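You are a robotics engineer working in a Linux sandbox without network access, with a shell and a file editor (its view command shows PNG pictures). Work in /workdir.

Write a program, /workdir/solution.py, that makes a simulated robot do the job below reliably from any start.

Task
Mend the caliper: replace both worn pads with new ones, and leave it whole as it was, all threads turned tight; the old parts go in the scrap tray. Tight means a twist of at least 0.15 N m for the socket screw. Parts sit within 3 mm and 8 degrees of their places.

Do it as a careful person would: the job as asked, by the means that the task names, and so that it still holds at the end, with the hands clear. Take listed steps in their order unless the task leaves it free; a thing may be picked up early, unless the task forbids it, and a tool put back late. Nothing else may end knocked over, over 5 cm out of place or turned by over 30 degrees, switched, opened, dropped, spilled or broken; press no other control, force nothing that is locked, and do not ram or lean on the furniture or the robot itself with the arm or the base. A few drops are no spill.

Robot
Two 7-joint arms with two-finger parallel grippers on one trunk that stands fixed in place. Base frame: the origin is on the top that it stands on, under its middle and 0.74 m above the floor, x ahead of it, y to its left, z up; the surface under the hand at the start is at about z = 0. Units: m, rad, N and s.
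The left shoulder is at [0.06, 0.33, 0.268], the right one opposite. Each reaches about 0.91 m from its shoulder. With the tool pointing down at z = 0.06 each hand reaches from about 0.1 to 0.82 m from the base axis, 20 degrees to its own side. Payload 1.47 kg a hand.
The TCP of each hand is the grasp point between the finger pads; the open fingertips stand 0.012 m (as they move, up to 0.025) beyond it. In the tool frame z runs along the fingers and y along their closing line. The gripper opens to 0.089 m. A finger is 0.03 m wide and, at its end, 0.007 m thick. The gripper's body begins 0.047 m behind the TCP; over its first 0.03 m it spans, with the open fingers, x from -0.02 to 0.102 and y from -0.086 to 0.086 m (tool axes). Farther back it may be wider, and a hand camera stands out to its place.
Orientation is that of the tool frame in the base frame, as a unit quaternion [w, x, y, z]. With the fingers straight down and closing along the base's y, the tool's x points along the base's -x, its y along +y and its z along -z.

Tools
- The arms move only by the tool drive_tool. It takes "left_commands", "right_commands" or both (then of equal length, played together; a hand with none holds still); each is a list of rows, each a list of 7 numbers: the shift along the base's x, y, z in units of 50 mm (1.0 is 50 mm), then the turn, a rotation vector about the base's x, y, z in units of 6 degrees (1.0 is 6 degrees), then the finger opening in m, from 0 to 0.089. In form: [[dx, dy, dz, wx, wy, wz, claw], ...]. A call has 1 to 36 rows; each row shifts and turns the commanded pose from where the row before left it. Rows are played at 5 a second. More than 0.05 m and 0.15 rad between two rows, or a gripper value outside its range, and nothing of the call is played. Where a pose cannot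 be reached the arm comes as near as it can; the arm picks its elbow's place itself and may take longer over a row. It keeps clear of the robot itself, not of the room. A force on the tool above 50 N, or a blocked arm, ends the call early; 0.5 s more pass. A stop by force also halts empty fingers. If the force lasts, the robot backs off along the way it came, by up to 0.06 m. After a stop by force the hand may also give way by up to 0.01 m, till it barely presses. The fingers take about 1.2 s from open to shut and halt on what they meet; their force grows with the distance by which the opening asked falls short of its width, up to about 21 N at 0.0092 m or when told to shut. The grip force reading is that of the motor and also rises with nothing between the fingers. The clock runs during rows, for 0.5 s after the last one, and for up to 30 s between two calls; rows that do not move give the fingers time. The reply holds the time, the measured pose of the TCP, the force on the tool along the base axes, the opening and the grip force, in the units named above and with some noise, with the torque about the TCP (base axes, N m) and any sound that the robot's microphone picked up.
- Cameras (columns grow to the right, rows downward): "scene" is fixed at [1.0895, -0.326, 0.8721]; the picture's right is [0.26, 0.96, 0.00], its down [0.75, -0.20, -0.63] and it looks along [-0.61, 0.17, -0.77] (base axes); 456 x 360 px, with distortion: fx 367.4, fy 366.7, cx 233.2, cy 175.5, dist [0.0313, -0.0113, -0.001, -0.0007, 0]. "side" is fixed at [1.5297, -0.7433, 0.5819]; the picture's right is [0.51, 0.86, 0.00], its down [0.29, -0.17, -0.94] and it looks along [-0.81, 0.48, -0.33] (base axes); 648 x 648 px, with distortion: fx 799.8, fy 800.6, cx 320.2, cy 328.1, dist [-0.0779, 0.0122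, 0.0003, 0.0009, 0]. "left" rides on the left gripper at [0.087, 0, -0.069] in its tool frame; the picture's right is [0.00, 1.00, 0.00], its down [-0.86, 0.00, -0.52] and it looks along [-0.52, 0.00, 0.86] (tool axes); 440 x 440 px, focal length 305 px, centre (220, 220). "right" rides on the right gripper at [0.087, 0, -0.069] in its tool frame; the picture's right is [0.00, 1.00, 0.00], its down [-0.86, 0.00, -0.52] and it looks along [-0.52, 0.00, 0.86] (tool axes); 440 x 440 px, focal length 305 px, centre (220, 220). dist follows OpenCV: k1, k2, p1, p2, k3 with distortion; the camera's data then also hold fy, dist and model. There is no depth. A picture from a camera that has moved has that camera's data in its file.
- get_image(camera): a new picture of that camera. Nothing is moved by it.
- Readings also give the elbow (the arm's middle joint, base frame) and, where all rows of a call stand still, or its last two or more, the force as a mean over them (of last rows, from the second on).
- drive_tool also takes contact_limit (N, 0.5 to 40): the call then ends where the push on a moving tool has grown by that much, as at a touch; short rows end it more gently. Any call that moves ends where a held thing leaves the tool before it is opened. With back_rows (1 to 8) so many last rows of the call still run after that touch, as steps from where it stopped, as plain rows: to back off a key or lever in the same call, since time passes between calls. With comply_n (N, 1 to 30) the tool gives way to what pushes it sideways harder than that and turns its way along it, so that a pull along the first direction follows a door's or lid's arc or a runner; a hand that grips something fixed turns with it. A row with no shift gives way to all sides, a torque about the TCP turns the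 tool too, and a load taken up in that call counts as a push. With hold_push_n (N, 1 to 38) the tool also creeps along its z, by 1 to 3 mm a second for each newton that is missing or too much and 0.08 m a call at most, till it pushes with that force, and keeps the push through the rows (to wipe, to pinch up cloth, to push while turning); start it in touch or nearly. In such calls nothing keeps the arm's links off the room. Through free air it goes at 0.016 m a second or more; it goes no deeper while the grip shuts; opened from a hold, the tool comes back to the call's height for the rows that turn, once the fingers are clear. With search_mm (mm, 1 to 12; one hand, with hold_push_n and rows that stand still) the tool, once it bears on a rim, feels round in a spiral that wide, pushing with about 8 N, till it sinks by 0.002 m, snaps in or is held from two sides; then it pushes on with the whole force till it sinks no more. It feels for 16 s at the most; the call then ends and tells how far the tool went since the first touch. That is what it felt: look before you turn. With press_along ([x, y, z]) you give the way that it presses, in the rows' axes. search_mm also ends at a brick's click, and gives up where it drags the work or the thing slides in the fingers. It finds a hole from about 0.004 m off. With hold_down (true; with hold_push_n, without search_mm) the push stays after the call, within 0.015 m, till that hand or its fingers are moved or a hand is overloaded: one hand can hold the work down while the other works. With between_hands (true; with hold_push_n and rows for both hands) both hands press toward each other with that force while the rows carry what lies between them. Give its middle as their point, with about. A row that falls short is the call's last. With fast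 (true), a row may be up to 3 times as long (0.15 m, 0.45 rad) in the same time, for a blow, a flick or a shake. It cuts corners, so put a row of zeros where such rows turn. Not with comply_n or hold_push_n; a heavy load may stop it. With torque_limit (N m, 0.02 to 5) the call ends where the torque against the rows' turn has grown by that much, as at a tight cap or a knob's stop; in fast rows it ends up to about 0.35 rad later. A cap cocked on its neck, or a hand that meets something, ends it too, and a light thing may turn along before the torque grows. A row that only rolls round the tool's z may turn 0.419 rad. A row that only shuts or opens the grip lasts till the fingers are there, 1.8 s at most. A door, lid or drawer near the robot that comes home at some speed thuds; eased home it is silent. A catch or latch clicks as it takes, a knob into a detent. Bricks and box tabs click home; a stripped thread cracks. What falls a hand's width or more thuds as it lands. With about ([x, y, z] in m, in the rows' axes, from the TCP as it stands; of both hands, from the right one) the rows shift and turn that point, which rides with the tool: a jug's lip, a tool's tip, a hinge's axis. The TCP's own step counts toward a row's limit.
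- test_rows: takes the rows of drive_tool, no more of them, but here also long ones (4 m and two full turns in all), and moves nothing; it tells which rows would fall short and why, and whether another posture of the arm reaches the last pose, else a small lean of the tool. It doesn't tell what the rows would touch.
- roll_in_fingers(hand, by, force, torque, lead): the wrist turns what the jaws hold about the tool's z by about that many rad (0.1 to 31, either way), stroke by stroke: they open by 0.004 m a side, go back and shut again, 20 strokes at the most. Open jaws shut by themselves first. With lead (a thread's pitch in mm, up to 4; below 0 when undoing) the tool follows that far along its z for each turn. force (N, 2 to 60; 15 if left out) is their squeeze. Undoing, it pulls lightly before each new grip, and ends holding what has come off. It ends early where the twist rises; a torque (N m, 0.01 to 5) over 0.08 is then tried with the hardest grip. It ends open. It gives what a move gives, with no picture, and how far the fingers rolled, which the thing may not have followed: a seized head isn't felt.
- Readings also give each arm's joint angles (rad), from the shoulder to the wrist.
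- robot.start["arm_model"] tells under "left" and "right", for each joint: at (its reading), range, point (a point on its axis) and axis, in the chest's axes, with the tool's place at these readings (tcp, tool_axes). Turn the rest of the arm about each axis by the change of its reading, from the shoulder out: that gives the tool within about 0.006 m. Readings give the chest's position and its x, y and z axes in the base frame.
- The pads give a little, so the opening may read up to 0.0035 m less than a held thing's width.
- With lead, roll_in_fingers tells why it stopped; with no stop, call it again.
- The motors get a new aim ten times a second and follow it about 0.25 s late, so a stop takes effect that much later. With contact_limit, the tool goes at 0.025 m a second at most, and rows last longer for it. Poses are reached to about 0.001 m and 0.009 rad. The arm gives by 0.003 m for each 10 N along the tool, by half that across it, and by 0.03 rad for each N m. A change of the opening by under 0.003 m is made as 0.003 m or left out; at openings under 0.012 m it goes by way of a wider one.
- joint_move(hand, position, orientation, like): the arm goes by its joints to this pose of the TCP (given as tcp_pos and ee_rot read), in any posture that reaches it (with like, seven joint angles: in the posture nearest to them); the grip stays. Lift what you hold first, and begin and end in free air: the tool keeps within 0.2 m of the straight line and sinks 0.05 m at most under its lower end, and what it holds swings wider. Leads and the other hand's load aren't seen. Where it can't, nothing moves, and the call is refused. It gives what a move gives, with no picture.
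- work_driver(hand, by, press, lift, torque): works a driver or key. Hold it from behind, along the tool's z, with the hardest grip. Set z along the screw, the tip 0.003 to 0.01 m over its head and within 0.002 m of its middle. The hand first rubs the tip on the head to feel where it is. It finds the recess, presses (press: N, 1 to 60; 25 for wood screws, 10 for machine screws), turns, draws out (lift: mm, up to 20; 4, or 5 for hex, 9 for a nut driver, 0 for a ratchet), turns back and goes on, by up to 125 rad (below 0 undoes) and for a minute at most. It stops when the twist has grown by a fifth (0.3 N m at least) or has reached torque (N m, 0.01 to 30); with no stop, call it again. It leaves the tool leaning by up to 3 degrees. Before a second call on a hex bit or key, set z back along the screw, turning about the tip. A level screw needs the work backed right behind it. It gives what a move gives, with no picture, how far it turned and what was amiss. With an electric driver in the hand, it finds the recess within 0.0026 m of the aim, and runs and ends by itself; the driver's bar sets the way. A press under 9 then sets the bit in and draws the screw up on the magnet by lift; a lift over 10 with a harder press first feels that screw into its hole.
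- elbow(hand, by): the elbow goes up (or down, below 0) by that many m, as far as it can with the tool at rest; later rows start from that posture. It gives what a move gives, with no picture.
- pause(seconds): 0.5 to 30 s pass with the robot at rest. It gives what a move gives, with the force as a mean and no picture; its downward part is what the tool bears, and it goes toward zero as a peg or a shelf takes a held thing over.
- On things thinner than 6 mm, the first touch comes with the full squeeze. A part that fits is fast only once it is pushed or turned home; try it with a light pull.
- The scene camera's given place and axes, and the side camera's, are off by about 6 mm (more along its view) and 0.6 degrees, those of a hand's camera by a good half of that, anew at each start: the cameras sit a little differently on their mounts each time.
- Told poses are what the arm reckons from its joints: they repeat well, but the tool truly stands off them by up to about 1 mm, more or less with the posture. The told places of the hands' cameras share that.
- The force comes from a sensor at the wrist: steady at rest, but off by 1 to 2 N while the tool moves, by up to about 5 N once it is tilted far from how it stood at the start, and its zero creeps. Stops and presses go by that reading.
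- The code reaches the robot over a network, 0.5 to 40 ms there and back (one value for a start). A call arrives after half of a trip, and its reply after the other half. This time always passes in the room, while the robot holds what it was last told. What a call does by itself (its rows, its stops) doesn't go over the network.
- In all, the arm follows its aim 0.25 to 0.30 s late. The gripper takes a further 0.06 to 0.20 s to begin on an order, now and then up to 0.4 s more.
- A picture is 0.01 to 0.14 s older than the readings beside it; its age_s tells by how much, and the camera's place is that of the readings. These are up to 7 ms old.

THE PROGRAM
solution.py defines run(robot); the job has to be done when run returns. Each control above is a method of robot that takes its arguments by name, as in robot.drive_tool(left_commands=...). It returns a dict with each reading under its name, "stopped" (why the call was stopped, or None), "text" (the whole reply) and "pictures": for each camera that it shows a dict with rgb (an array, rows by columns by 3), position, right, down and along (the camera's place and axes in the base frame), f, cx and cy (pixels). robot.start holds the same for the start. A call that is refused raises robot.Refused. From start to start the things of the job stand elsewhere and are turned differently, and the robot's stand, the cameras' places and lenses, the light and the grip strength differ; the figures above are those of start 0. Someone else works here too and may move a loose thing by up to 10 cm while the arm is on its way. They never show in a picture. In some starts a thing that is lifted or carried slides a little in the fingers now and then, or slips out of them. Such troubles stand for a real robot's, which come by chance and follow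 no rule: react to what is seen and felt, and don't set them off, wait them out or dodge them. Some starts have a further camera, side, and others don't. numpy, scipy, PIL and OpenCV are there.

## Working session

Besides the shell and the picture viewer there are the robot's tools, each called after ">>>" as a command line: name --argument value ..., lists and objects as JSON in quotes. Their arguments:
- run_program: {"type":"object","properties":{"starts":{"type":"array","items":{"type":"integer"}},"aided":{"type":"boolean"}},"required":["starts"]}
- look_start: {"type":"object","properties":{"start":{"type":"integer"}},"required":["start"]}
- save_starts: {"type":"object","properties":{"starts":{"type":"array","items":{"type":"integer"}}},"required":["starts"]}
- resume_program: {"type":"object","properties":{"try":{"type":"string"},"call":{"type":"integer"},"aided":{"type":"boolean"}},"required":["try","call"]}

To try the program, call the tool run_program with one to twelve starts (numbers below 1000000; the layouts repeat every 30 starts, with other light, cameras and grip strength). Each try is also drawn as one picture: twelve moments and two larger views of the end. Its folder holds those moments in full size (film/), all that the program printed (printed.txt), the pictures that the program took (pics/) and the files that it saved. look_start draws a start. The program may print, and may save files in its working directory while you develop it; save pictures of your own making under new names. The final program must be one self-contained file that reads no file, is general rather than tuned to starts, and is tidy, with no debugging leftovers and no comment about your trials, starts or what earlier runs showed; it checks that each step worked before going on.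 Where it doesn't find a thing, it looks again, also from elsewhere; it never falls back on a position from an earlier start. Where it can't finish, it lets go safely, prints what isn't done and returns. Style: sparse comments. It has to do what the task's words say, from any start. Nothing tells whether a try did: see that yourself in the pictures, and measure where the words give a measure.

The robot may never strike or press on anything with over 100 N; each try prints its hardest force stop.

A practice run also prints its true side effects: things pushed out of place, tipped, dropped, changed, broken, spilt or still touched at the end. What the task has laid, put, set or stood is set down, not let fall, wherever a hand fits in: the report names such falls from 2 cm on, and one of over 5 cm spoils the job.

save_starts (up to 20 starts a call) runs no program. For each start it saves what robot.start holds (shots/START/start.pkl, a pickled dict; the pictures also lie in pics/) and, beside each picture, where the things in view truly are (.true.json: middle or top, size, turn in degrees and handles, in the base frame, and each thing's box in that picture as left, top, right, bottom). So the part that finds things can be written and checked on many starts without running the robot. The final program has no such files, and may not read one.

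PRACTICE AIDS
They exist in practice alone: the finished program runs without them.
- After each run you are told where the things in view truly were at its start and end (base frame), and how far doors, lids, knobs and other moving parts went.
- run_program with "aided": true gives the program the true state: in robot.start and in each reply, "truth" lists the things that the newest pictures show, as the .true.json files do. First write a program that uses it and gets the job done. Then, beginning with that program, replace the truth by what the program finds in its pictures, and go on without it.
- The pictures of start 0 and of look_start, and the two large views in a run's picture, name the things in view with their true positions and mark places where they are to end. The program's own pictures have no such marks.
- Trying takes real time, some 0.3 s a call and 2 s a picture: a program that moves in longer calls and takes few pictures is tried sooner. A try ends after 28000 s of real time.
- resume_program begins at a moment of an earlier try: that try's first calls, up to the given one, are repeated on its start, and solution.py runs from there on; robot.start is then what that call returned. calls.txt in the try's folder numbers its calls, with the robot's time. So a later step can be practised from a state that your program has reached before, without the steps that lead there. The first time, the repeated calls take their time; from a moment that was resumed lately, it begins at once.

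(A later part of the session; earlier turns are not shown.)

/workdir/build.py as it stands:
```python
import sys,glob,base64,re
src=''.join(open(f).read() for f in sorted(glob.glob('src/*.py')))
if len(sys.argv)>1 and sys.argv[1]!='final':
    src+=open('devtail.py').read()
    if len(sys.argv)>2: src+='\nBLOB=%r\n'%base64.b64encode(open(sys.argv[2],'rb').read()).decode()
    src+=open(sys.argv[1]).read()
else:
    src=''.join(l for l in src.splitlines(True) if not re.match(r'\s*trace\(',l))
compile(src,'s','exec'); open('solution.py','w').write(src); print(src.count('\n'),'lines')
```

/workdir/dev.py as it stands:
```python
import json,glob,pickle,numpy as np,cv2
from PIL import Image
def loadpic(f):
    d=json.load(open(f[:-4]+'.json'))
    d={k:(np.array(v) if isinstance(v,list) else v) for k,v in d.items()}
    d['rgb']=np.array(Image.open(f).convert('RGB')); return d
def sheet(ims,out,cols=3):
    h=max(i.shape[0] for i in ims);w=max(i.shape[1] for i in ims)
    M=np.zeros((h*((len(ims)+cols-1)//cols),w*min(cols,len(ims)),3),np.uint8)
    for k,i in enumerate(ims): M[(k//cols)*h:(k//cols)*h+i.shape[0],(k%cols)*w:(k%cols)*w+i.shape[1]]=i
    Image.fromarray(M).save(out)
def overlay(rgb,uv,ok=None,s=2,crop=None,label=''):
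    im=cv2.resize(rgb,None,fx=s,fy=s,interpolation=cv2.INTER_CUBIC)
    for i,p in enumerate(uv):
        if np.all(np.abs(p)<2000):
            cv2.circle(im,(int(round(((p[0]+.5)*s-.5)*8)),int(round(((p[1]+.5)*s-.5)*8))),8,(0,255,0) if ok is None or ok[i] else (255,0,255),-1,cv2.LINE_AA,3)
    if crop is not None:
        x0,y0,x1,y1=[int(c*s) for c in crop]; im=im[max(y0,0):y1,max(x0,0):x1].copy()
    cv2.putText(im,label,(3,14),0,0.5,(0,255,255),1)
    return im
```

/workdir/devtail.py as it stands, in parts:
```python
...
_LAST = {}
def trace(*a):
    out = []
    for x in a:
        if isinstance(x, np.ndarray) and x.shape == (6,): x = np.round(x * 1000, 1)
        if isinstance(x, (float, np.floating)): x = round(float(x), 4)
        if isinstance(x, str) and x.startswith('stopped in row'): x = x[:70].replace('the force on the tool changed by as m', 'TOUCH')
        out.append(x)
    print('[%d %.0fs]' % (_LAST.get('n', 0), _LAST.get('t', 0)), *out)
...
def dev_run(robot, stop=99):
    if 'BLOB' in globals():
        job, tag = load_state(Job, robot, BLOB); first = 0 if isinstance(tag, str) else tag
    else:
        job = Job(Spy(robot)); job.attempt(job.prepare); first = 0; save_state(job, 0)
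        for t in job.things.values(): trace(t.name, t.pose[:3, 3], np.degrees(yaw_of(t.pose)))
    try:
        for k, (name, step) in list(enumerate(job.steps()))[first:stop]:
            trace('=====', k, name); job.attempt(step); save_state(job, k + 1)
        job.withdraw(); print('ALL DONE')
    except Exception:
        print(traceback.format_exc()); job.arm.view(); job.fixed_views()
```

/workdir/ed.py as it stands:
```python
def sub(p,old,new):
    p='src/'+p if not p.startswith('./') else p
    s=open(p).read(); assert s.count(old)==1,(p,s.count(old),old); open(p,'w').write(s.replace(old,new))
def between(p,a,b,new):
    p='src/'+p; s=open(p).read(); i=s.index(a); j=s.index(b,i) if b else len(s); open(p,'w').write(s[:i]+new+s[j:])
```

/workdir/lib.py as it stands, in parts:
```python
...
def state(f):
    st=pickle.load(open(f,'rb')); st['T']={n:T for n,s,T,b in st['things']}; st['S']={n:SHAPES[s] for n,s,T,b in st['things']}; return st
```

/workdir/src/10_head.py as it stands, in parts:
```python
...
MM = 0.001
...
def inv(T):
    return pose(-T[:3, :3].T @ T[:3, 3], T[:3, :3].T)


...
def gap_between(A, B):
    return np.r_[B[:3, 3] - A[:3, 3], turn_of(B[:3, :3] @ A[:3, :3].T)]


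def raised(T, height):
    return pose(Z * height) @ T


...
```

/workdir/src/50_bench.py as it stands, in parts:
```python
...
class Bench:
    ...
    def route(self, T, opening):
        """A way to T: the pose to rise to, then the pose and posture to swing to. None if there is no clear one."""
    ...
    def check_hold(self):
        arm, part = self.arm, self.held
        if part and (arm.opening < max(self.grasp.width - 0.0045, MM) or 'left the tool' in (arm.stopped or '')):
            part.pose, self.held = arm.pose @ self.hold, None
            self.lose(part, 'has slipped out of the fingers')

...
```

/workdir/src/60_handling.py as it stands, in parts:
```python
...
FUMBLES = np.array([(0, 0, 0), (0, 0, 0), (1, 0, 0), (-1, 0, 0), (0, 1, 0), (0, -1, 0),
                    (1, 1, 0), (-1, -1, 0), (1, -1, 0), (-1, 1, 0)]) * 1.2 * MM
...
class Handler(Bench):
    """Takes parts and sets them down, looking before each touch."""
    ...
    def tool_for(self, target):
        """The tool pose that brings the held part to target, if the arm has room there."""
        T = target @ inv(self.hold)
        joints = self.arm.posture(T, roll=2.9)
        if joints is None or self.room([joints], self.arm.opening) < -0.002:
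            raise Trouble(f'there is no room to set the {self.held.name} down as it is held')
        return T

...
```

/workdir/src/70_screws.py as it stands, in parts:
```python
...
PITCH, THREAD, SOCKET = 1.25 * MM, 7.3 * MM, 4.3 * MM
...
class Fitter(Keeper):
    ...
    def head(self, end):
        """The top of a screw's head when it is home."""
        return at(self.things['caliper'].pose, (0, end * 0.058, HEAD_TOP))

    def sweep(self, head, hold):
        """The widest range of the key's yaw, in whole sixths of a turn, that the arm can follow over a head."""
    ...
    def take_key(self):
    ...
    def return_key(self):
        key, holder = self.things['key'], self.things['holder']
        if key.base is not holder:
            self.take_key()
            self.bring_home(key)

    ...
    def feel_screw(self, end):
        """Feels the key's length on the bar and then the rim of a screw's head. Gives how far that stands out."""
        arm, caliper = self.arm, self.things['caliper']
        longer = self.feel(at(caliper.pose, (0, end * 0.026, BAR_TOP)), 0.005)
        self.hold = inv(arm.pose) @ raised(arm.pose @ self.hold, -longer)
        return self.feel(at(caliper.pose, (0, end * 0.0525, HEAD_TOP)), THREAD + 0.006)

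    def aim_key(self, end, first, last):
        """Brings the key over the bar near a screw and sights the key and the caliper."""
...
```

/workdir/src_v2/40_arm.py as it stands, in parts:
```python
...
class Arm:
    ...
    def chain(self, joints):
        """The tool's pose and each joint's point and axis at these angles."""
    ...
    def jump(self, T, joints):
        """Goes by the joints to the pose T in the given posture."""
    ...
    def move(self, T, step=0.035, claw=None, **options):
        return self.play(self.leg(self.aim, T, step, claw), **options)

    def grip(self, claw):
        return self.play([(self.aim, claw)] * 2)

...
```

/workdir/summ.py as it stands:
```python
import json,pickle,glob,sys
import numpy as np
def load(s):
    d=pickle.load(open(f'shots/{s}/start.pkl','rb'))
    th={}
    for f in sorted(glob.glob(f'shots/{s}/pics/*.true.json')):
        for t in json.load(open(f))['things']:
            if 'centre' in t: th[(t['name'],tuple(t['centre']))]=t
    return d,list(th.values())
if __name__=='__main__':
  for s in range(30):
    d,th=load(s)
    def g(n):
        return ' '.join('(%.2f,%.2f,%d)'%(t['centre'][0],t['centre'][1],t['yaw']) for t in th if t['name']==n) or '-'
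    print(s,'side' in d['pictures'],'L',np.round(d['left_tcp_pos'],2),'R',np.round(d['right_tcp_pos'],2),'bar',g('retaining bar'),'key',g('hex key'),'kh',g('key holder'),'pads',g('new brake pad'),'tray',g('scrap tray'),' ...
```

```bash
cd /workdir && ls runs | tail -30; grep -v '^\[[0-9]* [0-9]*s\]   drawn' runs/021_start112/printed.txt | cut -c1-230 | sed -n 20,230p
```

```text
015_start0
016_start0
017_start0
018_start31
018_start32
018_start34
018_start55
019_start61
019_start62
019_start65
019_start68
019_start73
019_start76
019_start80
019_start81
019_start82
019_start88
019_start89
020_start104
020_start62
020_start67
020_start68
020_start73
020_start76
020_start80
020_start81
020_start88
020_start89
021_start111
021_start112
[23 30s] ===== 0 undo screw 1
[23 30s] take key 0.018 [ 0.  0. -1.] [ 0.1381 -0.045   0.0062]
[26 36s] locate holder 0.8257 [-0.2 -0.2  0.5 -0.9 -0.2 -1. ]
[26 36s] inspect key 0.84 [-0.3 -0.3  0.8 -5.3  3.2 -3.6]
[28 38s] locate holder 0.7943 [-0.3  0.3 -0.2 -1.  -0.   1.4]
[28 38s] inspect key 0.7414 [-1.  -0.1  0.1 -1.1 10.1 -0.1]
[31 42s] gripped 0.018 [-0.5 -0.  -0.   0.7 -0.  -1.1]
[35 49s] gauge key 0.7683 [-0.6  0.6 -1.4  9.2  6.1  1.4] 0.018 False
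[37 53s] felt 0.0012 [-0.92  0.4   3.1 ]
[39 57s] felt 0.0005 [-0.84  0.05  1.91]
[42 64s] stroke [ 1.0606 -0.4659  1.1286] [-0.1 -0.5  5.1] [-0.06 -0.13 -0.01] [-0.778 -1.965] None
[45 72s] stroke [ 0.8943 -0.529   2.0242] [ 0.5 -1.   5.2] [ 0.   -0.09 -0.01] [-0.73 -2.04] None
[48 81s] stroke [ 0.8923 -0.2303  3.1242] [ 1.1 -0.8  4.3] [-0.12 -0.09 -0.01] [-0.681 -2.094] None
[51 90s] stroke [0.522  0.0287 8.7228] [1.4 0.8 4.9] [ 0.13 -0.17 -0.02] [-0.639 -2.135] None
[54 98s] gauge wide 14 0.506 0.747 [ 0.1  0.3 -5.2  3.2 -2.8  3.2]
[54 98s] gauge key 0.747 [ 0.2  0.3 -5.2  2.1 -3.8  3.2] 0.018 False
[54 98s] SLID
[56 102s] felt -0.0003 [-1.    0.36  3.22]
[58 106s] felt 0.0046 [-0.75 -0.29  2.28]
[61 112s] stroke [ 0.4183 -0.6121  4.9484] [-0.8  0.   6.1] [ 0.06 -0.02 -0.02] [-0.777 -1.951] None
[64 120s] stroke [ 0.4289 -0.046   6.1474] [-0.9 -1.   4.9] [-0.01  0.   -0.01] [-0.723 -2.03 ] None
[67 129s] stroke [ 0.3374 -0.6717  7.25  ] [-0.6  0.   4.7] [ 0.11  0.03 -0.01] [-0.668 -2.094] None
[70 137s] stroke [ 0.6183 -0.3121  7.6484] [-1.3  0.4  6.9] [ 0.11  0.09 -0.01] [-0.637 -2.135] None
[73 141s] gauge wide 14 0.6988 0.6923 [ -0.3  -0.3   1.9 -45.5 -50.4  -4.6]
[73 141s] gauge key 0.6988 [-0.8 -0.1 -0.1 -0.8  6.9 -1.9] 0.018 False
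[75 145s] felt 0.0001 [-0.67  0.47  3.01]
[77 149s] felt 0.0082 [-0.65 -0.15  2.99]
[78 151s] STATE 1
[78 151s] ===== 1 undo screw 2
[80 154s] gauge key 0.8554 [-0.7 -0.2  0.3  0.   4.7  1. ] 0.018 False
[80 154s] locate holder 0.8468 [-0.2 -0.8 -0.2  0.5  0.8  3.7]
[82 160s]   <drive_tool> stopped in row 23 (right hand): TOUCH
[82 160s] lowered key -0.0003 stopped in row 23 (right hand): TOUCHu [ 0.  -0.4  0.4] [ 0.5 -0.1 -0.3 -1.9 -4.7  1.9]
[83 160s] locate holder 0.8191 [ 0.4  0.3 -0.  -1.2  1.1  0.8]
[85 163s] take key 0.018 [ 0.  0. -1.] [ 0.1378 -0.0459  0.006 ]
[87 164s] locate holder 0.689 [ 2.5 -0.9  0.3 10.1  2.7  3.9]
[87 164s] inspect key 0.913 [ -1.5  -0.1   0.4   1.3  16.2 -10. ]
[89 165s] locate holder 0.5885 [-0.3  0.4 -0.4  3.3  2.7 -3.5]
[89 165s] inspect key 0.6638 [-1.3  0.2 -0.   4.5 14.2  1.7]
[92 170s] gripped 0.018 [ 0.9 -0.4 -0.3 -4.5  0.9 -2.4]
[94 172s]   <drive_tool> stopped in row 4 (right hand): the held thing left the tool; the comma
[94 172s] TROUBLE the key has slipped out of the fingers
[102 184s] spot key [(0.51, 0.73, 0.86), (0.28, 0.24, 0.18), (0.45, 0.45, 0.28)]
[102 184s] hunt key 0.7332 0.863 [ 0.1332 -0.0443  0.0539] [[0.13, 0.99, -0.06], [-0.99, 0.13, -0.06], [-0.05, 0.07, 1.0]]
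[102 184s] take key 0.018 [ 0.  0. -1.] [ 0.1354 -0.0476  0.0065]
[105 189s] locate key 0.8629 [-0.2  0.1  0.5 -0.9  0.2 -1.5]
[107 190s] locate key 0.7155 [-0.   0.1  0.1 -0.5  0.6 -2.6]
[109 194s] gripped 0.018 [-0.1  0.5  0.1  3.1  0.4  4.9]
[113 201s] gauge wide 14 0.494 0.5139 [  4.    0.2  -4.8  14.6 -98.5  -5.7]
[113 201s] gauge wide 80 0.494 0.5139 [  4.    0.2  -4.8  14.6 -98.5  -5.7]
[113 201s] gauge key 0.494 [-0.1 -0.  -3.   4.2  1.8  0.6] 0.018 False
[113 201s] SLID
[115 205s] felt 0.0024 [-0.46  0.62  3.88]
[117 209s] felt 0.0007 [-0.35  0.25  1.79]
[120 215s] stroke [-0.2916  0.1394  0.7579] [-1.3  0.7  4.2] [ 0.1   0.07 -0.01] [-0.752 -1.709] None
[123 223s] stroke [-0.2825 -0.2131  2.0596] [-1.5 -0.3  3.6] [ 0.01  0.14 -0.02] [-0.719 -1.782] None
[126 232s] stroke [-0.4374 -0.1361  2.8584] [-1.5  0.4  5.8] [ 0.09  0.11 -0.01] [-0.693 -1.845] None
[129 241s] stroke [-0.4451 -0.3057  3.9598] [-1.1  0.7  5.8] [ 0.2   0.13 -0.01] [-0.667 -1.897] None
[132 249s] stroke [-0.3022 -0.4274  4.8589] [-1.5  0.7  5.9] [ 0.11  0.13 -0.02] [-0.649 -1.93 ] None
[135 258s] stroke [-0.3022 -0.1274  8.9589] [-1.7 -0.1  5.2] [ 0.12  0.14 -0.02] [-0.632 -1.941] None
[138 266s] gauge wide 14 0.4756 0.6706 [ 0.8 -0.1 -3.9 -3.8 -6.7 -0.4]
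[138 266s] gauge key 0.6706 [ 0.8 -0.  -3.9 -3.2 -7.  -0.4] 0.018 False
[138 266s] SLID
[140 270s] felt -0.0008 [-0.6   0.14  2.77]
[142 274s] felt 0.0135 [-0.71  0.83  4.1 ]
[145 280s] stroke [ 0.1307 -0.3309 13.5493] [ 0.  -0.2  5.8] [ 0.04 -0.04 -0.02] [-0.735 -1.684] None
[148 284s] gauge wide 14 0.4268 0.7073 [ -1.9  -3.9  -5.4 -97.8  35.7   0.3]
[148 284s] gauge key 0.7073 [   4.2   -0.7   -5.4   -8.8 -103.8   -0.8] 0.018 False
[148 284s] SLID
[150 285s] gauge wide 14 0.6951 0.8333 [  1.6   4.1  -0.6  92.7 -31.1   3. ]
[150 285s] gauge key 0.8333 [-4.4  0.5 -0.6  5.8 97.7  2.7] 0.018 False
[150 285s] SLID
[152 285s] gauge key 0.8333 [ 0.4 -0.1 -0.4  0.9 -2.3  1.1] 0.018 False
[152 285s] locate holder 0.8807 [-4.4  0.3  0.2 -1.7  0.3 14.6]
[158 295s]   <drive_tool> stopped in row 23 (right hand): TOUCH
[158 295s] lowered key -0.0004 stopped in row 23 (right hand): TOUCHu [-0.2 -0.4  0.7] [ 0.4 -0.2 -0.4 -3.4 -1.9 -4.2]
[159 295s] locate holder 0.8404 [-0.3 -0.   0.3 -2.2  0.5 -0.8]
[161 298s] take key 0.018 [ 0.  0. -1.] [ 0.1359 -0.0466  0.0063]
[163 299s] locate holder 0.6101 [-3.9  0.8 -0.1 -2.  -1.3 -0.6]
[163 299s] inspect key 0.7339 [ 1.4  1.9  1.  -7.4 -7.7 -2.4]
[165 300s] locate holder 0.6411 [-0.1 -0.1 -0.1 -1.9  0.6  1.6]
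[165 300s] inspect key 0.7155 [-0.6 -0.5 -0.  -4.3  6.3 -1.5]
[167 304s] gripped 0.018 [-0.2  0.1  0.4 -2.9 -7.1  1.2]
[171 311s] gauge wide 14 0.6709 0.6429 [ -1.   -1.3  -0.2 -10.2   3.8   1.2]
[171 311s] gauge key 0.6709 [-0.5 -0.8 -0.5 -6.4  1.2  1.4] 0.018 False
[173 315s] felt 0.0011 [-1.11 -0.09  3.31]
[175 318s] felt 0.0071 [-0.97  0.44  3.31]
[178 325s] stroke [-1.6503  0.521   7.1544] [-2.9  0.6  2. ] [ 0.13  0.24 -0.02] [-0.754 -1.709] None
[181 329s] gauge wide 14 0.6164 0.6438 [  1.    1.7   0.9  14.5 -12.9   5.2]
[181 329s] gauge key 0.6164 [-0.6  1.3  0.7 14.9  4.9  3.2] 0.018 False
[183 333s] felt -0.0004 [-0.43  0.01  2.69]
[185 336s] felt 0.0078 [-0.75  0.39  3.24]
[186 338s] STATE 2
[186 338s] ===== 2 put the key down
[189 343s] gauge key 0.8356 [-1.  -0.1  0.5 -1.4  8.2  1.6] 0.018 False
[189 343s] locate holder 0.8378 [ 2.  -0.3  0.1 -0.8  0.3  1.9]
[191 349s]   <drive_tool> stopped in row 23 (right hand): TOUCH
[191 349s] lowered key -0.0006 stopped in row 23 (right hand): TOUCHu [-0.1 -0.6  0.7] [ 0.1 -0.3 -0.6  1.4 -1.5 -3.5]
[192 349s] locate holder 0.8298 [-0.  -0.5 -0.1 -1.6  0.7  2.9]
[194 351s] STATE 3
[194 351s] ===== 3 take off the bar
[194 351s] take bar 0.024 [ 0.  0. -1.] [ 0.4228 -0.2843  0.    ]
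[197 355s] inspect bar 0.875 [ 0.1  0.4  0.5 11.6 -1.2  0.7]
[200 360s] gripped 0.0241 [ 0.5 -0.2 -0.3 -1.   1.4 -2.1]
[205 366s] gauge wide 14 0.6786 0.7436 [  0.2  -0.1  -1.9   1.9 -16.8   1.9]
[205 366s] gauge bar 0.6786 [ -0.    0.   -0.3   0.8 -10.9   0.4] 0.0241 False
[211 375s]   <drive_tool> stopped in row 22 (right hand): TOUCH
[211 375s] lowered bar 0.0017 stopped in row 22 (right hand): TOUCHu [ 0.1  0.  -2.2] [ 0.7  0.1  1.7  4.3 -0.8 -0.8]
[213 378s] STATE 4
[213 378s] ===== 4 take off spring 1
[213 378s] take spring 1 0.035 [ 0.    0.34 -0.94] [ 0.4427 -0.3846  0.0004]
[216 381s] inspect spring 1 0.6628 [ 0.1  0.2  0.4 -8.1 10.2 -2.2]
[219 385s] gripped 0.0357 [ 0.1  0.2  0.  -1.5 -2.2  2.3]
[224 390s] gauge spring 1 0.78 [ 0.1  0.1 -0.3 -1.  14.7  0.7] 0.0357 False
[226 396s]   <drive_tool> stopped in row 23 (right hand): TOUCH
[226 396s] lowered spring 1 0.0005 stopped in row 23 (right hand): TOUCHu [-0.4 -0.4  0.8] [ 0.1 -0.3  0.5  2.5  0.2 -0.2]
[228 399s] STATE 5
[228 399s] ===== 5 take off spring 2
[228 399s] take spring 2 0.035 [ 0.    0.34 -0.94] [ 0.2829 -0.2243  0.0004]
[230 401s] inspect spring 2 0.814 [  0.3   0.5   0.7 -17.8  19.2  -0.5]
[237 409s] gripped 0.0357 [ 0.   0.3 -0.8 -1.8 -3.2  1.2]
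[242 415s] gauge spring 2 0.82 [ 0.4 -0.1 -2.   1.1 -6.3 -2.5] 0.0357 False
[242 415s] SLID
[248 425s]   <drive_tool> stopped in row 24 (right hand): TOUCH
[248 425s] lowered spring 2 -0.0001 stopped in row 24 (right hand): TOUCHu [-0.2 -0.2  0.8] [ 0.3  0.5 -0.1  5.1  2.1  1.4]
[250 427s] STATE 6
[250 427s] ===== 6 scrap worn pad 1
[250 427s] take worn pad 1 0.03 [ 0.    0.5  -0.87] [ 0.6029 -0.5379  0.01  ]
[253 430s] inspect worn pad 1 0.5258 [ 0.2  0.5 -0.  11.5 -6.9 -6.9]
[259 438s] gripped 0.0299 [ 0.  -0.2 -0.6  2.1  1.1  0. ]
[263 444s] gauge worn pad 1 0.75 [  0.4   0.2  -0.2   2.2 -22.   -1.5] 0.0299 False
[263 444s] SLID
[263 444s] locate tray 0.7742 [-0.  -2.7 -0.2 -0.9 -0.2 -2.4]
[268 453s]   <drive_tool> stopped in row 24 (right hand): TOUCH
[268 453s] lowered worn pad 1 0.0015 stopped in row 24 (right hand): TOUCHu [ 0.  -1.  -1.4] [-0.2 -0.7  1.5  2.1 -2.7 -4. ]
[272 458s] locate tray 0.6667 [ 4.   2.3  0.1 -0.2  0.  -0.2]
[272 458s] STATE 7
[272 458s] ===== 7 scrap worn pad 2
[272 458s] take worn pad 2 0.03 [-0.   -0.71 -0.71] [ 0.5815 -0.6719  0.007 ]
[274 464s] inspect worn pad 2 0.7765 [ -2.3   0.7   0.1 -10.4   9.4   0.7]
[277 470s] gripped 0.0299 [ 0.9  1.9  0.6 -4.5 -0.  -4.2]
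[278 471s]   <drive_tool> stopped in row 4 (right hand): the held thing left the tool; the comma
[278 471s] lift stopped stopped in row 4 (right hand): the held thing left the tool; the comma
[278 471s] TROUBLE the worn pad 2 has slipped out of the fingers
[286 482s] spot worn pad 2 [(0.66, 0.64, 0.58), (0.18, 0.07, 0.19), (0.44, 0.38, 0.59), (0.17, 0.07, 0.12), (0.49, 0.41, 0.4)]
[286 482s] hunt worn pad 2 0.6354 0.584 [ 0.269  -0.4383  0.0762] [[0.69, -0.71, 0.13], [0.69, 0.7, 0.16], [-0.21, -0.03, 0.98]]
[286 482s] take worn pad 2 0.03 [-0.    0.58 -0.81] [ 0.5815 -0.6718  0.01  ]
[289 490s] locate worn pad 2 0.3229 [ -0.2  -1.8   0.2   0.4   0.9 -43.5]
[289 490s] searched worn pad 2 0.3333 [ -0.1  -1.8   0.2   0.1   0.7 -43.1]
[291 493s] searched worn pad 2 0.621 [ 2.1 -1.7 -0.1 -0.4  0.2 28.2]
[291 493s] take worn pad 2 0.03 [-0.    0.58 -0.81] [ 0.5815 -0.6718  0.01  ]
[293 495s] locate worn pad 2 0.3226 [ -1.9  -0.    0.1   0.3   0.6 -70. ]
[293 495s] searched worn pad 2 0.266 [ -1.5  -0.4   0.   -0.3   0.3 -74.6]
[295 497s] searched worn pad 2 0.5573 [ -1.9   0.7  -0.    0.    0.3 -29.7]
[295 497s] take worn pad 2 0.03 [-0.    0.58 -0.81] [ 0.5815 -0.6718  0.01  ]
[297 500s] locate worn pad 2 0.3229 [ -0.1  -0.4   0.1   0.    0.7 -41.4]
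[297 500s] searched worn pad 2 0.3542 [ -0.4  -0.7   0.3  -0.2   0.8 -45.4]
[299 502s] searched worn pad 2 0.5906 [ 1.5 -0.  -0.1 -0.4  0.3 28.7]
[299 502s] take worn pad 2 0.03 [-0.    0.58 -0.81] [ 0.5815 -0.6718  0.01  ]
[301 505s] locate worn pad 2 0.375 [  0.2  -1.4  -0.2   0.3  -0.  -70.3]
[301 505s] searched worn pad 2 0.3542 [  0.3  -1.3  -0.2   0.1  -0.1 -67.3]
[303 507s] searched worn pad 2 0.5079 [ -0.2  -1.2  -0.   -0.3   0.1 -21.9]
[305 510s] searched worn pad 2 0.5785 [ -23.    -3.6   -0.     0.5    0.7 3057. ]
[305 510s] take worn pad 2 0.03 [-0.   -0.94 -0.35] [ 0.6071 -0.5383  0.0168]
[307 513s] locate worn pad 2 0.3571 [ 1.1  2.4 -0.   0.  -0.1 53.2]
[307 513s] searched worn pad 2 0.5 [  2.4   1.7   0.   -0.1   0.1 178.1]
[309 515s] searched worn pad 2 0.5487 [ 3.3 -0.5  0.   0.7 -0.7 54.9]
[311 520s] searched worn pad 2 0.626 [   21.6     4.4     0.1     1.8     1.4 -3078.8]
[311 520s] TROUBLE the worn pad 2 could not be gripped
[318 532s] spot worn pad 2 [(0.8, 0.66, 0.67), (0.19, 0.09, 0.19), (0.44, 0.44, 0.61), (0.18, 0.07, 0.22), (0.5, 0.39, 0.37)]
[318 532s] hunt worn pad 2 0.6595 0.6749 [ 0.2687 -0.4379  0.0735] [[0.7, -0.71, 0.1], [0.69, 0.7, 0.15], [-0.18, -0.03, 0.98]]
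[318 532s] take worn pad 2 0.03 [-0.   -0.71 -0.71] [ 0.5815 -0.6719  0.007 ]
[321 540s] locate worn pad 2 0.4393 [  2.2   0.8   0.1  -0.2   0.5 101.8]
[321 540s] searched worn pad 2 0.4393 [  2.3   0.9   0.1  -0.    0.7 104.3]
[323 542s] searched worn pad 2 0.7287 [ 1.1 -1.1 -0.1 -0.4  0.4 14.2]
[323 542s] take worn pad 2 0.03 [-0.   -0.71 -0.71] [ 0.5815 -0.6719  0.007 ]
[325 545s] locate worn pad 2 0.3645 [ 0.5  2.6  0.1  0.3  1.  87. ]
[325 545s] searched worn pad 2 0.3645 [ 0.9  2.2  0.   0.2  0.9 88. ]
[327 547s] searched worn pad 2 0.7045 [-0.2  0.3 -0.  -0.2  0.3 -2.4]
[327 547s] take worn pad 2 0.03 [-0.   -0.71 -0.71] [ 0.5815 -0.6719  0.007 ]
[329 550s] locate worn pad 2 0.3302 [ 0.3  2.2  0.  -0.1  0.8 91.7]
[329 550s] searched worn pad 2 0.3113 [ 0.8  1.6 -0.1 -0.3  0.5 92.3]
[331 552s] searched worn pad 2 0.694 [-0.5  0.2 -0.  -0.4  0.4 -3. ]
[331 552s] take worn pad 2 0.03 [-0.   -0.71 -0.71] [ 0.5815 -0.6719  0.007 ]
[333 555s] locate worn pad 2 0.3962 [ 0.5  2.3 -0.1 -0.3  0.5 96.3]
[333 555s] searched worn pad 2 0.3585 [ 0.8  2.3  0.1 -0.2  0.5 96.6]
[335 557s] searched worn pad 2 0.7209 [ 0.8 -0.9 -0.1 -0.2  0.2  7.7]
[335 557s] take worn pad 2 0.03 [ 0.    0.71 -0.71] [ 0.5815 -0.6718  0.01  ]
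[337 560s] locate worn pad 2 0.2907 [  1.6   1.4  -0.    0.6   0.3 -53.5]
[337 560s] searched worn pad 2 0.407 [  2.5   0.3   0.1  -0.   -0.4 -62.1]
[339 562s] searched worn pad 2 0.6532 [ 0.5 -0.2 -0.1 -1.2  1.   5.1]
[339 562s] TROUBLE the worn pad 2 could not be gripped
[346 574s] spot worn pad 2 [(0.78, 0.68, 0.67), (0.16, 0.1, 0.24), (0.45, 0.39, 0.63), (0.17, 0.09, 0.21), (0.48, 0.47, 0.45)]
[346 574s] hunt worn pad 2 0.683 0.67 [ 0.2692 -0.4385  0.0726] [[0.7, -0.71, 0.07], [0.69, 0.71, 0.14], [-0.15, -0.05, 0.99]]
[346 574s] take worn pad 2 0.03 [-0.   -0.71 -0.71] [ 0.5815 -0.6719  0.007 ]
[349 584s] locate worn pad 2 0.4459 [-0.2 -0.  -0.  -1.   1.   1.9]
[349 584s] searched worn pad 2 0.5067 [-2.7  2.4 -0.  -1.1  1.   2.5]
[351 588s] searched worn pad 2 0.7121 [ 0.7 -0.9 -0.  -1.5  0.7  8.1]
[351 588s] take worn pad 2 0.03 [-0.   -0.71 -0.71] [ 0.5815 -0.6719  0.007 ]
[353 592s] locate worn pad 2 0.5068 [-0.2  4.   0.  -0.  -0.  85.1]
[353 592s] searched worn pad 2 0.4789 [-1.5  5.1 -0.  -0.3  0.1 88.9]
[355 595s] searched worn pad 2 0.7344 [-1.5  1.2 -0.1 -1.1  0.9 -0.4]
[355 595s] take worn pad 2 0.03 [-0.   -0.71 -0.71] [ 0.5815 -0.6719  0.007 ]
[357 599s] locate worn pad 2 0.4267 [ -0.7   0.4  -0.   -0.5   0.6 -13.2]
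[357 599s] searched worn pad 2 0.3243 [ -0.6   0.1  -0.   -0.2   0.2 -14.9]
[359 603s] searched worn pad 2 0.7287 [-0.3 -0.3 -0.1 -0.8  1.  -1.2]
[359 603s] take worn pad 2 0.03 [-0.   -0.71 -0.71] [ 0.5815 -0.6719  0.007 ]
[361 607s] locate worn pad 2 0.4533 [ 0.3  3.7 -0.   0.1 -0.2 75.5]
[361 607s] searched worn pad 2 0.3784 [ -0.1   0.1  -0.   -0.3   0.3 -13.7]
[363 611s] searched worn pad 2 0.7323 [ 2.  -1.9 -0.1 -1.   0.8  1.9]
[363 611s] take worn pad 2 0.03 [-0.   -0.71 -0.71] [ 0.5815 -0.6719  0.007 ]
```

```bash
cd /workdir && for d in runs/01[5-9]* runs/02*; do echo "$d $(grep -c SLID $d/printed.txt) $(grep -c 'left the tool' $d/printed.txt) $(grep -c gripped $d/printed.txt)"; done; grep -v '^ *$' runs/019_start82/printed.txt | cut -c1-220 | tail -32; ls runs/021_start112 | head -20; cat p4.py | head -120
```

```text
runs/015_start0 0 0 6
runs/016_start0 0 0 0
runs/017_start0 7 0 11
runs/018_start31 0 0 0
runs/018_start32 0 0 0
runs/018_start34 8 0 12
runs/018_start55 7 0 12
runs/019_start61 1 0 2
runs/019_start62 0 0 0
runs/019_start65 0 0 2
runs/019_start68 0 0 1
runs/019_start73 0 0 0
runs/019_start76 0 0 0
runs/019_start80 0 0 0
runs/019_start81 0 0 0
runs/019_start82 0 1 2
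runs/019_start88 0 0 0
runs/019_start89 0 0 0
runs/020_start104 0 0 2
runs/020_start62 1 0 2
runs/020_start67 1 0 2
runs/020_start68 0 0 1
runs/020_start73 0 0 2
runs/020_start76 0 0 2
runs/020_start80 0 0 2
runs/020_start81 0 0 1
runs/020_start88 0 0 2
runs/020_start89 0 0 2
runs/021_start111 9 0 12
runs/021_start112 7 3 15
[25 65s] gripped 0.018 [ 0.4  0.2 -0.1 -1.7  1.3  3. ]
[29 72s]      TRUE hex key [0.302, -0.406, 0.198] -162.0 [0.07, 0.018, 0.095]
[29 72s] gauge key 0.8356 [-0.1 -0.2 -0.3 -0.9  1.5  1.5] 0.018
[31 76s]      TRUE hex key [0.138, -0.045, 0.102] 74.0 [0.07, 0.018, 0.095]
[31 76s] gauge key 0.8933 [-0.6 -0.1  0.6 -0.4  7.9 -1. ] 0.018
[31 76s] locate holder 0.886 [-0.1 -0.1  0.1  0.7 -0.3  0.5]
[33 82s]   <drive_tool> stopped in row 22 (right hand): TOUCH
[33 82s] lowered key 0.0002 stopped in row 22 (right hand): TOUCHu [-0.1 -0.5  0.9] [ 0.5 -0.   0.2  0.2 -3.7 -1.6]
[34 82s] locate holder 0.8485 [-0.1  0.1 -0.1 -1.   0.7  1.4]
[36 86s] take new pad 1 0.03 [ 0.    0.5  -0.87] [ 0.2999 -0.4076  0.0377]
[39 88s] locate rack 0.9366 [   -0.4     3.9    -0.2     3.2     2.3 -3072.2]
[39 88s] take new pad 1 0.03 [-0.   -0.34 -0.94] [ 0.2656 -0.442   0.0378]
[41 90s] locate rack 0.9211 [-0.1  0.5  0.2  2.7 -2.6  0.9]
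[41 90s] inspect new pad 1 0.938 [ 0.2  0.2  0.2 -0.3 -0.2  0.1]
[43 92s] locate rack 0.8045 [-0.1  0.2  0.1  0.5 -0.5  0.4]
[43 92s] inspect new pad 1 0.8333 [ 0.1  0.1  0.  -0.7 -0.2 -0.8]
[45 97s] gripped 0.03 [ 0.4 -0.3 -0.7  0.8  0.3  2.5]
[48 102s]   <joint_move> heard: thud | stopped (right hand): the held thing left the tool; the commanded pose is now the measured one
Traceback (most recent call last):
  File "solution.py", line 1481, in run
    job.travel(raised(place @ inv(job.hold), 0.1)); job.gauge(arm.view())
    ~~~~~~~~~~^^^^^^^^^^^^^^^^^^^^^^^^^^^^^^^^^^^^
  File "solution.py", line 765, in travel
    self.check_move()
    ~~~~~~~~~~~~~~~^^
  File "solution.py", line 777, in check_move
    self.check_hold()
    ~~~~~~~~~~~~~~~^^
  File "solution.py", line 774, in check_hold
    raise Trouble(f'the {self.held.name} has slipped out of the fingers')
<run_path>.Trouble: the new pad 1 has slipped out of the fingers
[50 103s]      TRUE new brake pad [0.217, -0.267, 0.008] -143.0 [0.104, 0.016, 0.068]
calls.txt
film
film.png
pics
printed.txt
solution.py
state_023.pkl
state_078.pkl
state_186.pkl
state_194.pkl
state_213.pkl
state_228.pkl
state_250.pkl
state_272.pkl
from ed import *
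between('30_vision.py','    _, T = scan(shape, yawed(T, np.degrees(spread[5])','def climb','''    _, found = scan(shape, yawed(T, np.degrees(spread[5]) * np.array([0, -1, -0.5, 0.5, 1])),
                    grid(X, Y, 2 * spread[0], spread[0] / 3), [view], others, spread[0] / 3)
    kept, moved = (refine(shape, start, [view], spread, others, radii=(3, 2.5, 2, 1.5, 1.5)) for start in (T, found))
    return moved if moved[1] > kept[1] + 0.05 else kept


''')
B='50_bench.py'
sub(B,'''        self.lost = False
''','''        self.lost = False
        self.seats = [(base, inv(base.pose) @ T)] if base else []
''')
sub(B,'''        if goal is None:
            return None
''','''        if goal is None or self.room([goal], opening) < -0.004:
            return None
''')
sub(B,"if score > (0.58 if len(views) > len(self.near) else 0.7):","if score > 0.6:")
sub(B,'''    def rise(self''','''    def approach(self, T, by, claw=None):
        """Moves straight to T if that is close, else travels to the pose by first."""
        gap = gap_between(self.arm.aim, T)
        if norm(gap[:2]) > 0.04 or abs(gap[2]) > 0.07 or norm(gap[3:]) > 0.25:
            self.travel(by, claw)
        if norm(gap_between(self.arm.aim, T) / spread_of(1, 1, 1, 1, 1, 1)) > 1:
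            self.arm.move(T)
            self.check_move()

    def rise(self''')
H='60_handling.py'
sub(H,"cost + abs(lean)))","cost + abs(lean) + 2 * lean ** 2))")
sub(H,"return len(views) > 1 or norm(moved[:3])","return norm(moved[:3])")
sub(H,'''                   -0.6 - both[:, 5].min()]''','''                   -0.6 - both[:, 5].min(), -1.5 * (T[2, 0] + 0.2)]''')
between(H,"            self.travel(over(part.pose @ grip.tool, HOVER), grip.claw)","    def lift",'''            self.travel(over(part.pose @ grip.tool, HOVER), grip.claw)
            for height in (HOVER,) if part.root().name == 'caliper' else (HOVER, NEAR):
                T = part.pose @ grip.tool
                if height < HOVER:
                    self.approach(over(T, height), over(T, HOVER), grip.claw)
                if self.inspect(part, arm.view()):
                    break
            else:
                if self.pinch(part.pose @ grip.tool, grip):
                    self.lift(part, grip)
                    return place
            self.rise(T[2, 3] + HOVER)
        self.lose(part, 'could not be gripped')

    def pinch(self, T, grip):
        """Comes down to the tool pose T and shuts the fingers. True if they then stand at the grip's width."""
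        arm = self.arm
        self.approach(over(T, NEAR), over(T, HOVER), grip.claw)
        T = pose(arm.settle(over(T, NEAR), Z * 0.02, 0.6 * MM)) @ T
        if arm.move(T, 0.004, contact_limit=7) and arm.grip(0) and -0.004 < arm.opening - grip.width < 0.002:
            return True
        trace('missed', arm.stopped, arm.opening)
        arm.grip(grip.claw)
        arm.move(over(T, NEAR))
        return False

''')
sub(H,"trace('gripped', arm.opening, slide)","trace('gripped', arm.opening, slide, arm.force)")
sub(H,"trace('lift stopped', arm.stopped)","trace('lift stopped', arm.stopped, arm.force)")
sub(H,'''    def lower(self''','''    def tool_for(self, target):
        """The tool pose that brings the held part to target, if the arm has room there."""
        T = target @ inv(self.hold)
        joints = self.arm.posture(T, roll=2.9)
        if joints is None or self.room([joints], self.arm.opening) < -0.002:
            raise Trouble(f'there is no room to set the {self.held.name} down as it is held')
        return T

    def lower(self''')
sub(H,'''        T = target @ inv(self.hold)
        arm.move(raised(T, entry))
        self.check_move()
''','''        T = self.tool_for(target)
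        self.approach(raised(T, entry), raised(T, entry + 0.012))
''')
between(H,"        for attempt, offset in enumerate(FUMBLES):","            target = (base.pose @ place if base else place) @ pose(offset)",'''        part.seats += [(base, place)] if base else []
        for attempt, offset in enumerate(FUMBLES):
            for _ in range(3):
                self.travel(raised(self.tool_for(base.pose @ place if base else place), entry + 0.012))
                view = arm.view()
                swung = self.gauge(view)
                if base and base.shape is TRAY:
                    place, swung = pose(place[:3, 3], (inv(base.pose) @ arm.pose @ self.hold)[:3, :3]), False
                if not swung and not (base and self.locate(base, view)):
                    break
''')
K='65_keeping.py'
sub(K,"cost = (tilts[0] - tilt) / 25 +","cost = max(56 - tilt, 0) / 40 +")
sub(K,"self.tray_places((90, 78, 68, 56, 40))","self.tray_places((90, 75, 56, 40, 20))")
sub('80_job.py',"self.tray_places((78, 68, 56, 40))","self.tray_places((56, 46, 36, 20))")
sub(K,'''        """The best fit of a part near centre, on the bench or on something: its score, edge share and pose."""''','''        """The best fit of a part in one of its seats or lying near centre: score, edge share, pose and base."""''')
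between(K,"        fits = [climb(","    def hunt",'''        fits = [(*climb(shape, T, views, others), None) for _, T in starts]
        for base, seat in part.seats:
            T, share = refine(shape, base.pose @ seat, views, spread_of(1.5, 1.5, 0.7, 2, 0.7, 1.5), others)
            fits.append((scan(shape, [T], np.zeros((1, 3)), views, others, MM)[0] + 0.1, share, T, base))
        trace('spot', part.name, [round(float(s), 2) for s, _ in starts], [(round(float(f[0]), 2), round(float(f[1]), 2)) for f in fits])
        return max(fits, key=lambda fit: fit[0] + fit[1])

''')
sub(K,"score, share, T = self.spot(","score, share, T, base = self.spot(")
sub(K,"part.pose, part.lost = T, False","part.pose, part.base, part.lost = T, base, False")
sub(K,"trace('hunt', part.name, score, share,","trace('hunt', part.name, score, share, base and base.name,")
sub('./devtail.py',"lost=[t.name","seats={t.name: [(b.name, T) for b, T in t.seats] for t in job.things.values()}, lost=[t.name")
sub('./devtail.py',"    for n in st.get('lost', ())","""    for t in job.things.values():
        t.seats = [(job.things[b], T) for b, T in st['seats'][t.name]] if 'seats' in st else [(t.base, inv(t.base.pose) @ t.pose)] if t.base else []
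    for n in st.get('lost', ())""")
```

```bash
cd /workdir && sed -n '90,97p;275,281p' runs/021_start112/calls.txt | cut -c1-400; sed -n '44,50p' runs/019_start82/calls.txt | cut -c1-400; ls runs/021_start112/pics | sed -n '15,40p'; cat lib.py | head -60
```

```text
90 165.9 s drive_tool
91 168.0 s drive_tool
92 169.6 s drive_tool
93 170.9 s drive_tool
94 172.4 s drive_tool
95 173.2 s drive_tool
96 175.3 s drive_tool
97 176.5 s joint_move
275 465.4 s drive_tool
276 468.3 s drive_tool
277 469.6 s drive_tool
278 471.0 s drive_tool
279 473.0 s drive_tool
280 475.1 s drive_tool
281 476.4 s joint_move
44 95.0 s drive_tool
45 96.6 s drive_tool
46 98.1 s drive_tool
47 99.6 s drive_tool
48 101.8 s joint_move
49 103.2 s drive_tool
50 103.3 s get_image
011_right.json
011_right.png
014_right.json
014_right.png
016_right.json
016_right.png
018_right.json
018_right.png
021_right.json
021_right.png
025_right.json
025_right.png
027_right.json
027_right.png
031_right.json
031_right.png
033_right.json
033_right.png
042_right.json
042_right.png
067_right.json
067_right.png
091_right.json
091_right.png
100_right.json
100_right.png
import glob,time,sys
for f in sorted(glob.glob('src/*.py')): exec(open(f).read())
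exec(open('devtail.py').read())
from dev import *
from summ import load
def hview(f,mount,opening=.089):
    p=loadpic(f); tool=camera_pose(p)@inv(pose((0.088,0,-0.069))@pose(R=CAMERA_IN_TOOL[:3,:3]))
    v=View(p,mount,placed(tool,finger_boxes(opening))); v.tool=tool; return v
def show(v,items,s=3,crop=None,label=''):
    U=[];O=[]
    for sh,T in items:
        others=[b for s2,T2 in items if T2 is not T for b in placed(T2,s2.boxes)]
        _,uv,n=v.edges_of(sh,T,others)
        if len(uv): o,w=v.edge_offsets(uv,n,1.5); U.append(uv); O.append((abs(o)<.9)&(w>.3))
    return overlay(v.rgb,np.vstack(U),np.concatenate(O),s=s,crop=crop,label=label)
def state(f):
    st=pickle.load(open(f,'rb')); st['T']={n:T for n,s,T,b in st['things']}; st['S']={n:SHAPES[s] for n,s,T,b in st['things']}; return st
```

```bash
cd /workdir && cat > p5.py <<'EOF'
from ed import *
between('70_screws.py',"        for attempt, offset in enumerate(FUMBLES * 1.3):","            if done and (rise","""        for attempt, offset in enumerate(FUMBLES * 1.3):
            first, last = self.sweep(self.head(end), self.hold)[::1 if undo else -1]
            self.aim_key(end, *((last, first) if done else (first, last)))
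            slide = gap_between(inv(self.grasp.tool), self.hold)
            if slide[2] > 0.012 or not done and (attempt % 4 == 3 or slide[2] > 0.007 or abs(slide[4]) > 0.06):
                self.return_key()
                self.take_key()
                continue
            rise = self.feel_screw(end)
            if rise > THREAD + 0.003:
                continue
""")
EOF
python3 p5.py && sed -n '/def work_screw/,$p' src/70_screws.py
cat > e6.py <<'EOF'
_put = Handler.put
def put(self, base, place, entry, slack=3.5 * MM):
    k = _LAST.get('step'); arm = self.arm
    if DROPS.get(k):
        frac = DROPS[k].pop(0)
        T = raised(self.tool_for(base.pose @ place if base else place), entry + 0.012)
        A, B, last = self.route(T, arm.opening)
        arm.move(A)
        if B is not None and frac > 0:
            mid = arm.joints + (last - arm.joints) * frac
            arm.jump(arm.chain(mid)[0], mid)
        trace('FORCED DROP', self.held.name, (arm.pose @ self.hold)[:3, 3])
        arm.grip(self.grasp.claw); arm.grip(0); arm.opening = 0
        self.check_hold()
    return _put(self, base, place, entry, slack)
Handler.put = put
def run(robot): dev_run(robot, STOP)
EOF
sed -i "s/trace('=====', k, name); job.attempt/trace('=====', k, name); _LAST['step'] = k; job.attempt/" devtail.py
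cat > mk.sh <<'EOF'
#!/bin/bash
# mk.sh state.pkl 'DROPS' STOP
( echo "DROPS = $2; STOP = ${3:-99}"; cat e6.py ) > e_tmp.py
if [ "$1" = - ]; then python3 build.py e_tmp.py; else python3 build.py e_tmp.py $1; fi
EOF
chmod +x mk.sh; ./mk.sh runs/021_start112/state_272.pkl '{8:[0.5],9:[0.3],10:[0.5],11:[0.7]}' 13
```

```text
    def work_screw(self, end, undo):
        """Turns a screw out till it is free of its thread, or in till it is tight."""
        done = False
        self.take_key()
        for attempt, offset in enumerate(FUMBLES * 1.3):
            first, last = self.sweep(self.head(end), self.hold)[::1 if undo else -1]
            self.aim_key(end, *((last, first) if done else (first, last)))
            slide = gap_between(inv(self.grasp.tool), self.hold)
            if slide[2] > 0.012 or not done and (attempt % 4 == 3 or slide[2] > 0.007 or abs(slide[4]) > 0.06):
                self.return_key()
                self.take_key()
                continue
            rise = self.feel_screw(end)
            if rise > THREAD + 0.003:
                continue
            if done and (rise > THREAD - 0.8 * MM if undo else rise < 0.8 * MM):
                return self.draw_key(HEAD_TOP + 0.025)
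            done = (self.run_out if undo else self.run_in)(self.head(end) + offset, rise, first, last)
            self.draw_key(HEAD_TOP + 0.023)
        raise Trouble('a screw could not be turned ' + ('out' if undo else 'tight'))
1772 lines
```

>>> resume_program --try "021_start112" --call 272 --aided true

```text
start 112: the program ran to its end; ended at 842 s after 292 calls; force stops 0; side effects: none; picture: runs/022_start112/film.png
truly, at the start (base frame, m): new brake pad middle [0.063, -0.182, 0.04], turned -38.0 degrees; pad spring middle [0.266, -0.441, 0.099], turned -45.0 degrees; new brake pad middle [0.093, -0.143, 0.04], turned -38.0 degrees; pad spring middle [0.3, -0.407, 0.099], turned -45.0 degrees; retaining bar middle [0.283, -0.424, 0.119], turned -45.0 degrees; socket screw middle [0.242, -0.465, 0.114], turned -45.0 degrees; socket screw middle [0.324, -0.383, 0.114], turned -45.0 degrees; worn pad middle [0.267, -0.44, 0.072], turned -45.0 degrees; worn pad middle [0.299, -0.408, 0.072], turned 135.0 degrees; scrap tray top [0.59, -0.604, 0.004], turned -11.0 degrees; leaflet middle [0.531, -0.115, 0.133], turned -35.0 degrees; hex key middle [0.138, -0.045, 0.054], turned 74.0 degrees; brake caliper middle [0.283, -0.424, 0.072], turned -45.0 degrees
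truly, at the end (base frame, m): new brake pad middle [0.582, -0.405, 0.008], turned -14.0 degrees; pad spring middle [0.36, -0.136, 0.006], turned -7.0 degrees; new brake pad middle [0.093, -0.143, 0.04], turned -38.0 degrees; pad spring middle [0.443, -0.385, 0.009], turned -45.0 degrees; retaining bar middle [0.423, -0.284, 0.01], turned -75.0 degrees; socket screw middle [0.367, -0.3, 0.014], turned -37.0 degrees; socket screw middle [0.479, -0.269, 0.014], turned 110.0 degrees; worn pad middle [0.582, -0.643, 0.009], turned 169.0 degrees; worn pad middle [0.597, -0.573, 0.009], turned 169.0 degrees; scrap tray top [0.59, -0.604, 0.004], turned -11.0 degrees; scrap tray middle [0.59, -0.604, 0.015], turned -11.0 degrees; leaflet middle [0.532, -0.115, 0.133], turned -35.0 degrees; brake caliper middle [0.283, -0.424, 0.072], turned -45.0 degrees
   0. ]
[538 812s] TROUBLE no grip suits the new pad 1
[539 814s] take new pad 1 0.068 [0. 1. 0.] [ 0.574  -0.4172  0.0138]
[541 816s] locate new pad 1 0.7581 [-0.3 -0.2  0.2  0.3 -0.1  2.1]
[543 817s] locate new pad 1 0.819 [ 0.3  0.2  0.2  0.3 -0.2  0.8]
[545 821s] gripped 0.068 [ 0.3 -0.3 -0.  -1.8 -5.8  7.1] [-0.36 -0.19  0.44]
[548 824s] gauge new pad 1 0.7931 [ 0.1 -0.2  0.1  0.2 -0.5 -5.9] 0.068 False
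[550 825s]      TRUE new brake pad [0.582, -0.405, 0.04] -15.0 [0.104, 0.016, 0.068]
[550 825s] gauge new pad 1 0.7816 [-0.3  0.2 -0.2  1.7  0.6 -3.9] 0.068 False
[552 831s]   <drive_tool> stopped in row 24 (right hand): TOUCH
[552 831s] lowered new pad 1 -0.0001 stopped in row 24 (right hand): TOUCHu [-0.1 -0.5 -2.2] [ 0.  -0.1 -0.1 -0.9  1.4 -0. ]
[554 834s] take new pad 1 0.068 [0. 1. 0.] [ 0.5743 -0.4373  0.0138]
[556 835s]      TRUE new brake pad [0.583, -0.405, 0.008] -14.0 [0.104, 0.016, 0.068]
[556 835s] locate new pad 1 0.75 [ 0.2 -0.3 -0.1 -0.1 -0.1 -1. ]
[558 836s] locate new pad 1 0.8 [0.3 0.1 0.  0.2 0.2 1.5]
[560 840s] gripped 0.068 [ 0.2 -0.2 -0.5 -1.9 -6.1 -0.5] [-0.25 -0.37  0.53]
[561 842s]   <drive_tool> stopped in row 4 (right hand): the held thing left the tool; the comma
[561 842s] lift stopped stopped in row 4 (right hand): the held thing left the tool; the comma [-0.1 -0.3  0. ]
[561 842s] TROUBLE the new pad 1 has slipped out of the fingers
Traceback (most recent call last):
  File "solution.py", line 1749, in dev_run
    trace('=====', k, name); _LAST['step'] = k; job.attempt(step); save_state(job, k + 1)
                                                ~~~~~~~~~~~^^^^^^
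  File "solution.py", line 1658, in attempt
    self.recover()
    ~~~~~~~~~~~~^^
  File "solution.py", line 1387, in recover
    self.take(part, lambda: self.homes(part)[1] + self.stops(part), self.pinches(part))
    ~~~~~~~~~^^^^^^^^^^^^^^^^^^^^^^^^^^^^^^^^^^^^^^^^^^^^^^^^^^^^^^^^^^^^^^^^^^^^^^^^^^
  File "solution.py", line 1112, in take
    self.lift(part, grip)
    ~~~~~~~~~^^^^^^^^^^^^
  File "solution.py", line 1138, in lift
    self.check_hold()
    ~~~~~~~~~~~~~~~^^
  File "solution.py", line 848, in check_hold
    self.lose(part, 'has slipped out of the fingers')
    ~~~~~~~~~^^^^^^^^^^^^^^^^^^^^^^^^^^^^^^^^^^^^^^^^
  File "solution.py", line 842, in lose
    raise Trouble(f'the {part.name} {reason}')
<run_path>.Trouble: the new pad 1 has slipped out of the fingers

[562 842s]      TRUE new brake pad [0.582, -0.405, 0.008] -14.0 [0.104, 0.016, 0.068]
```

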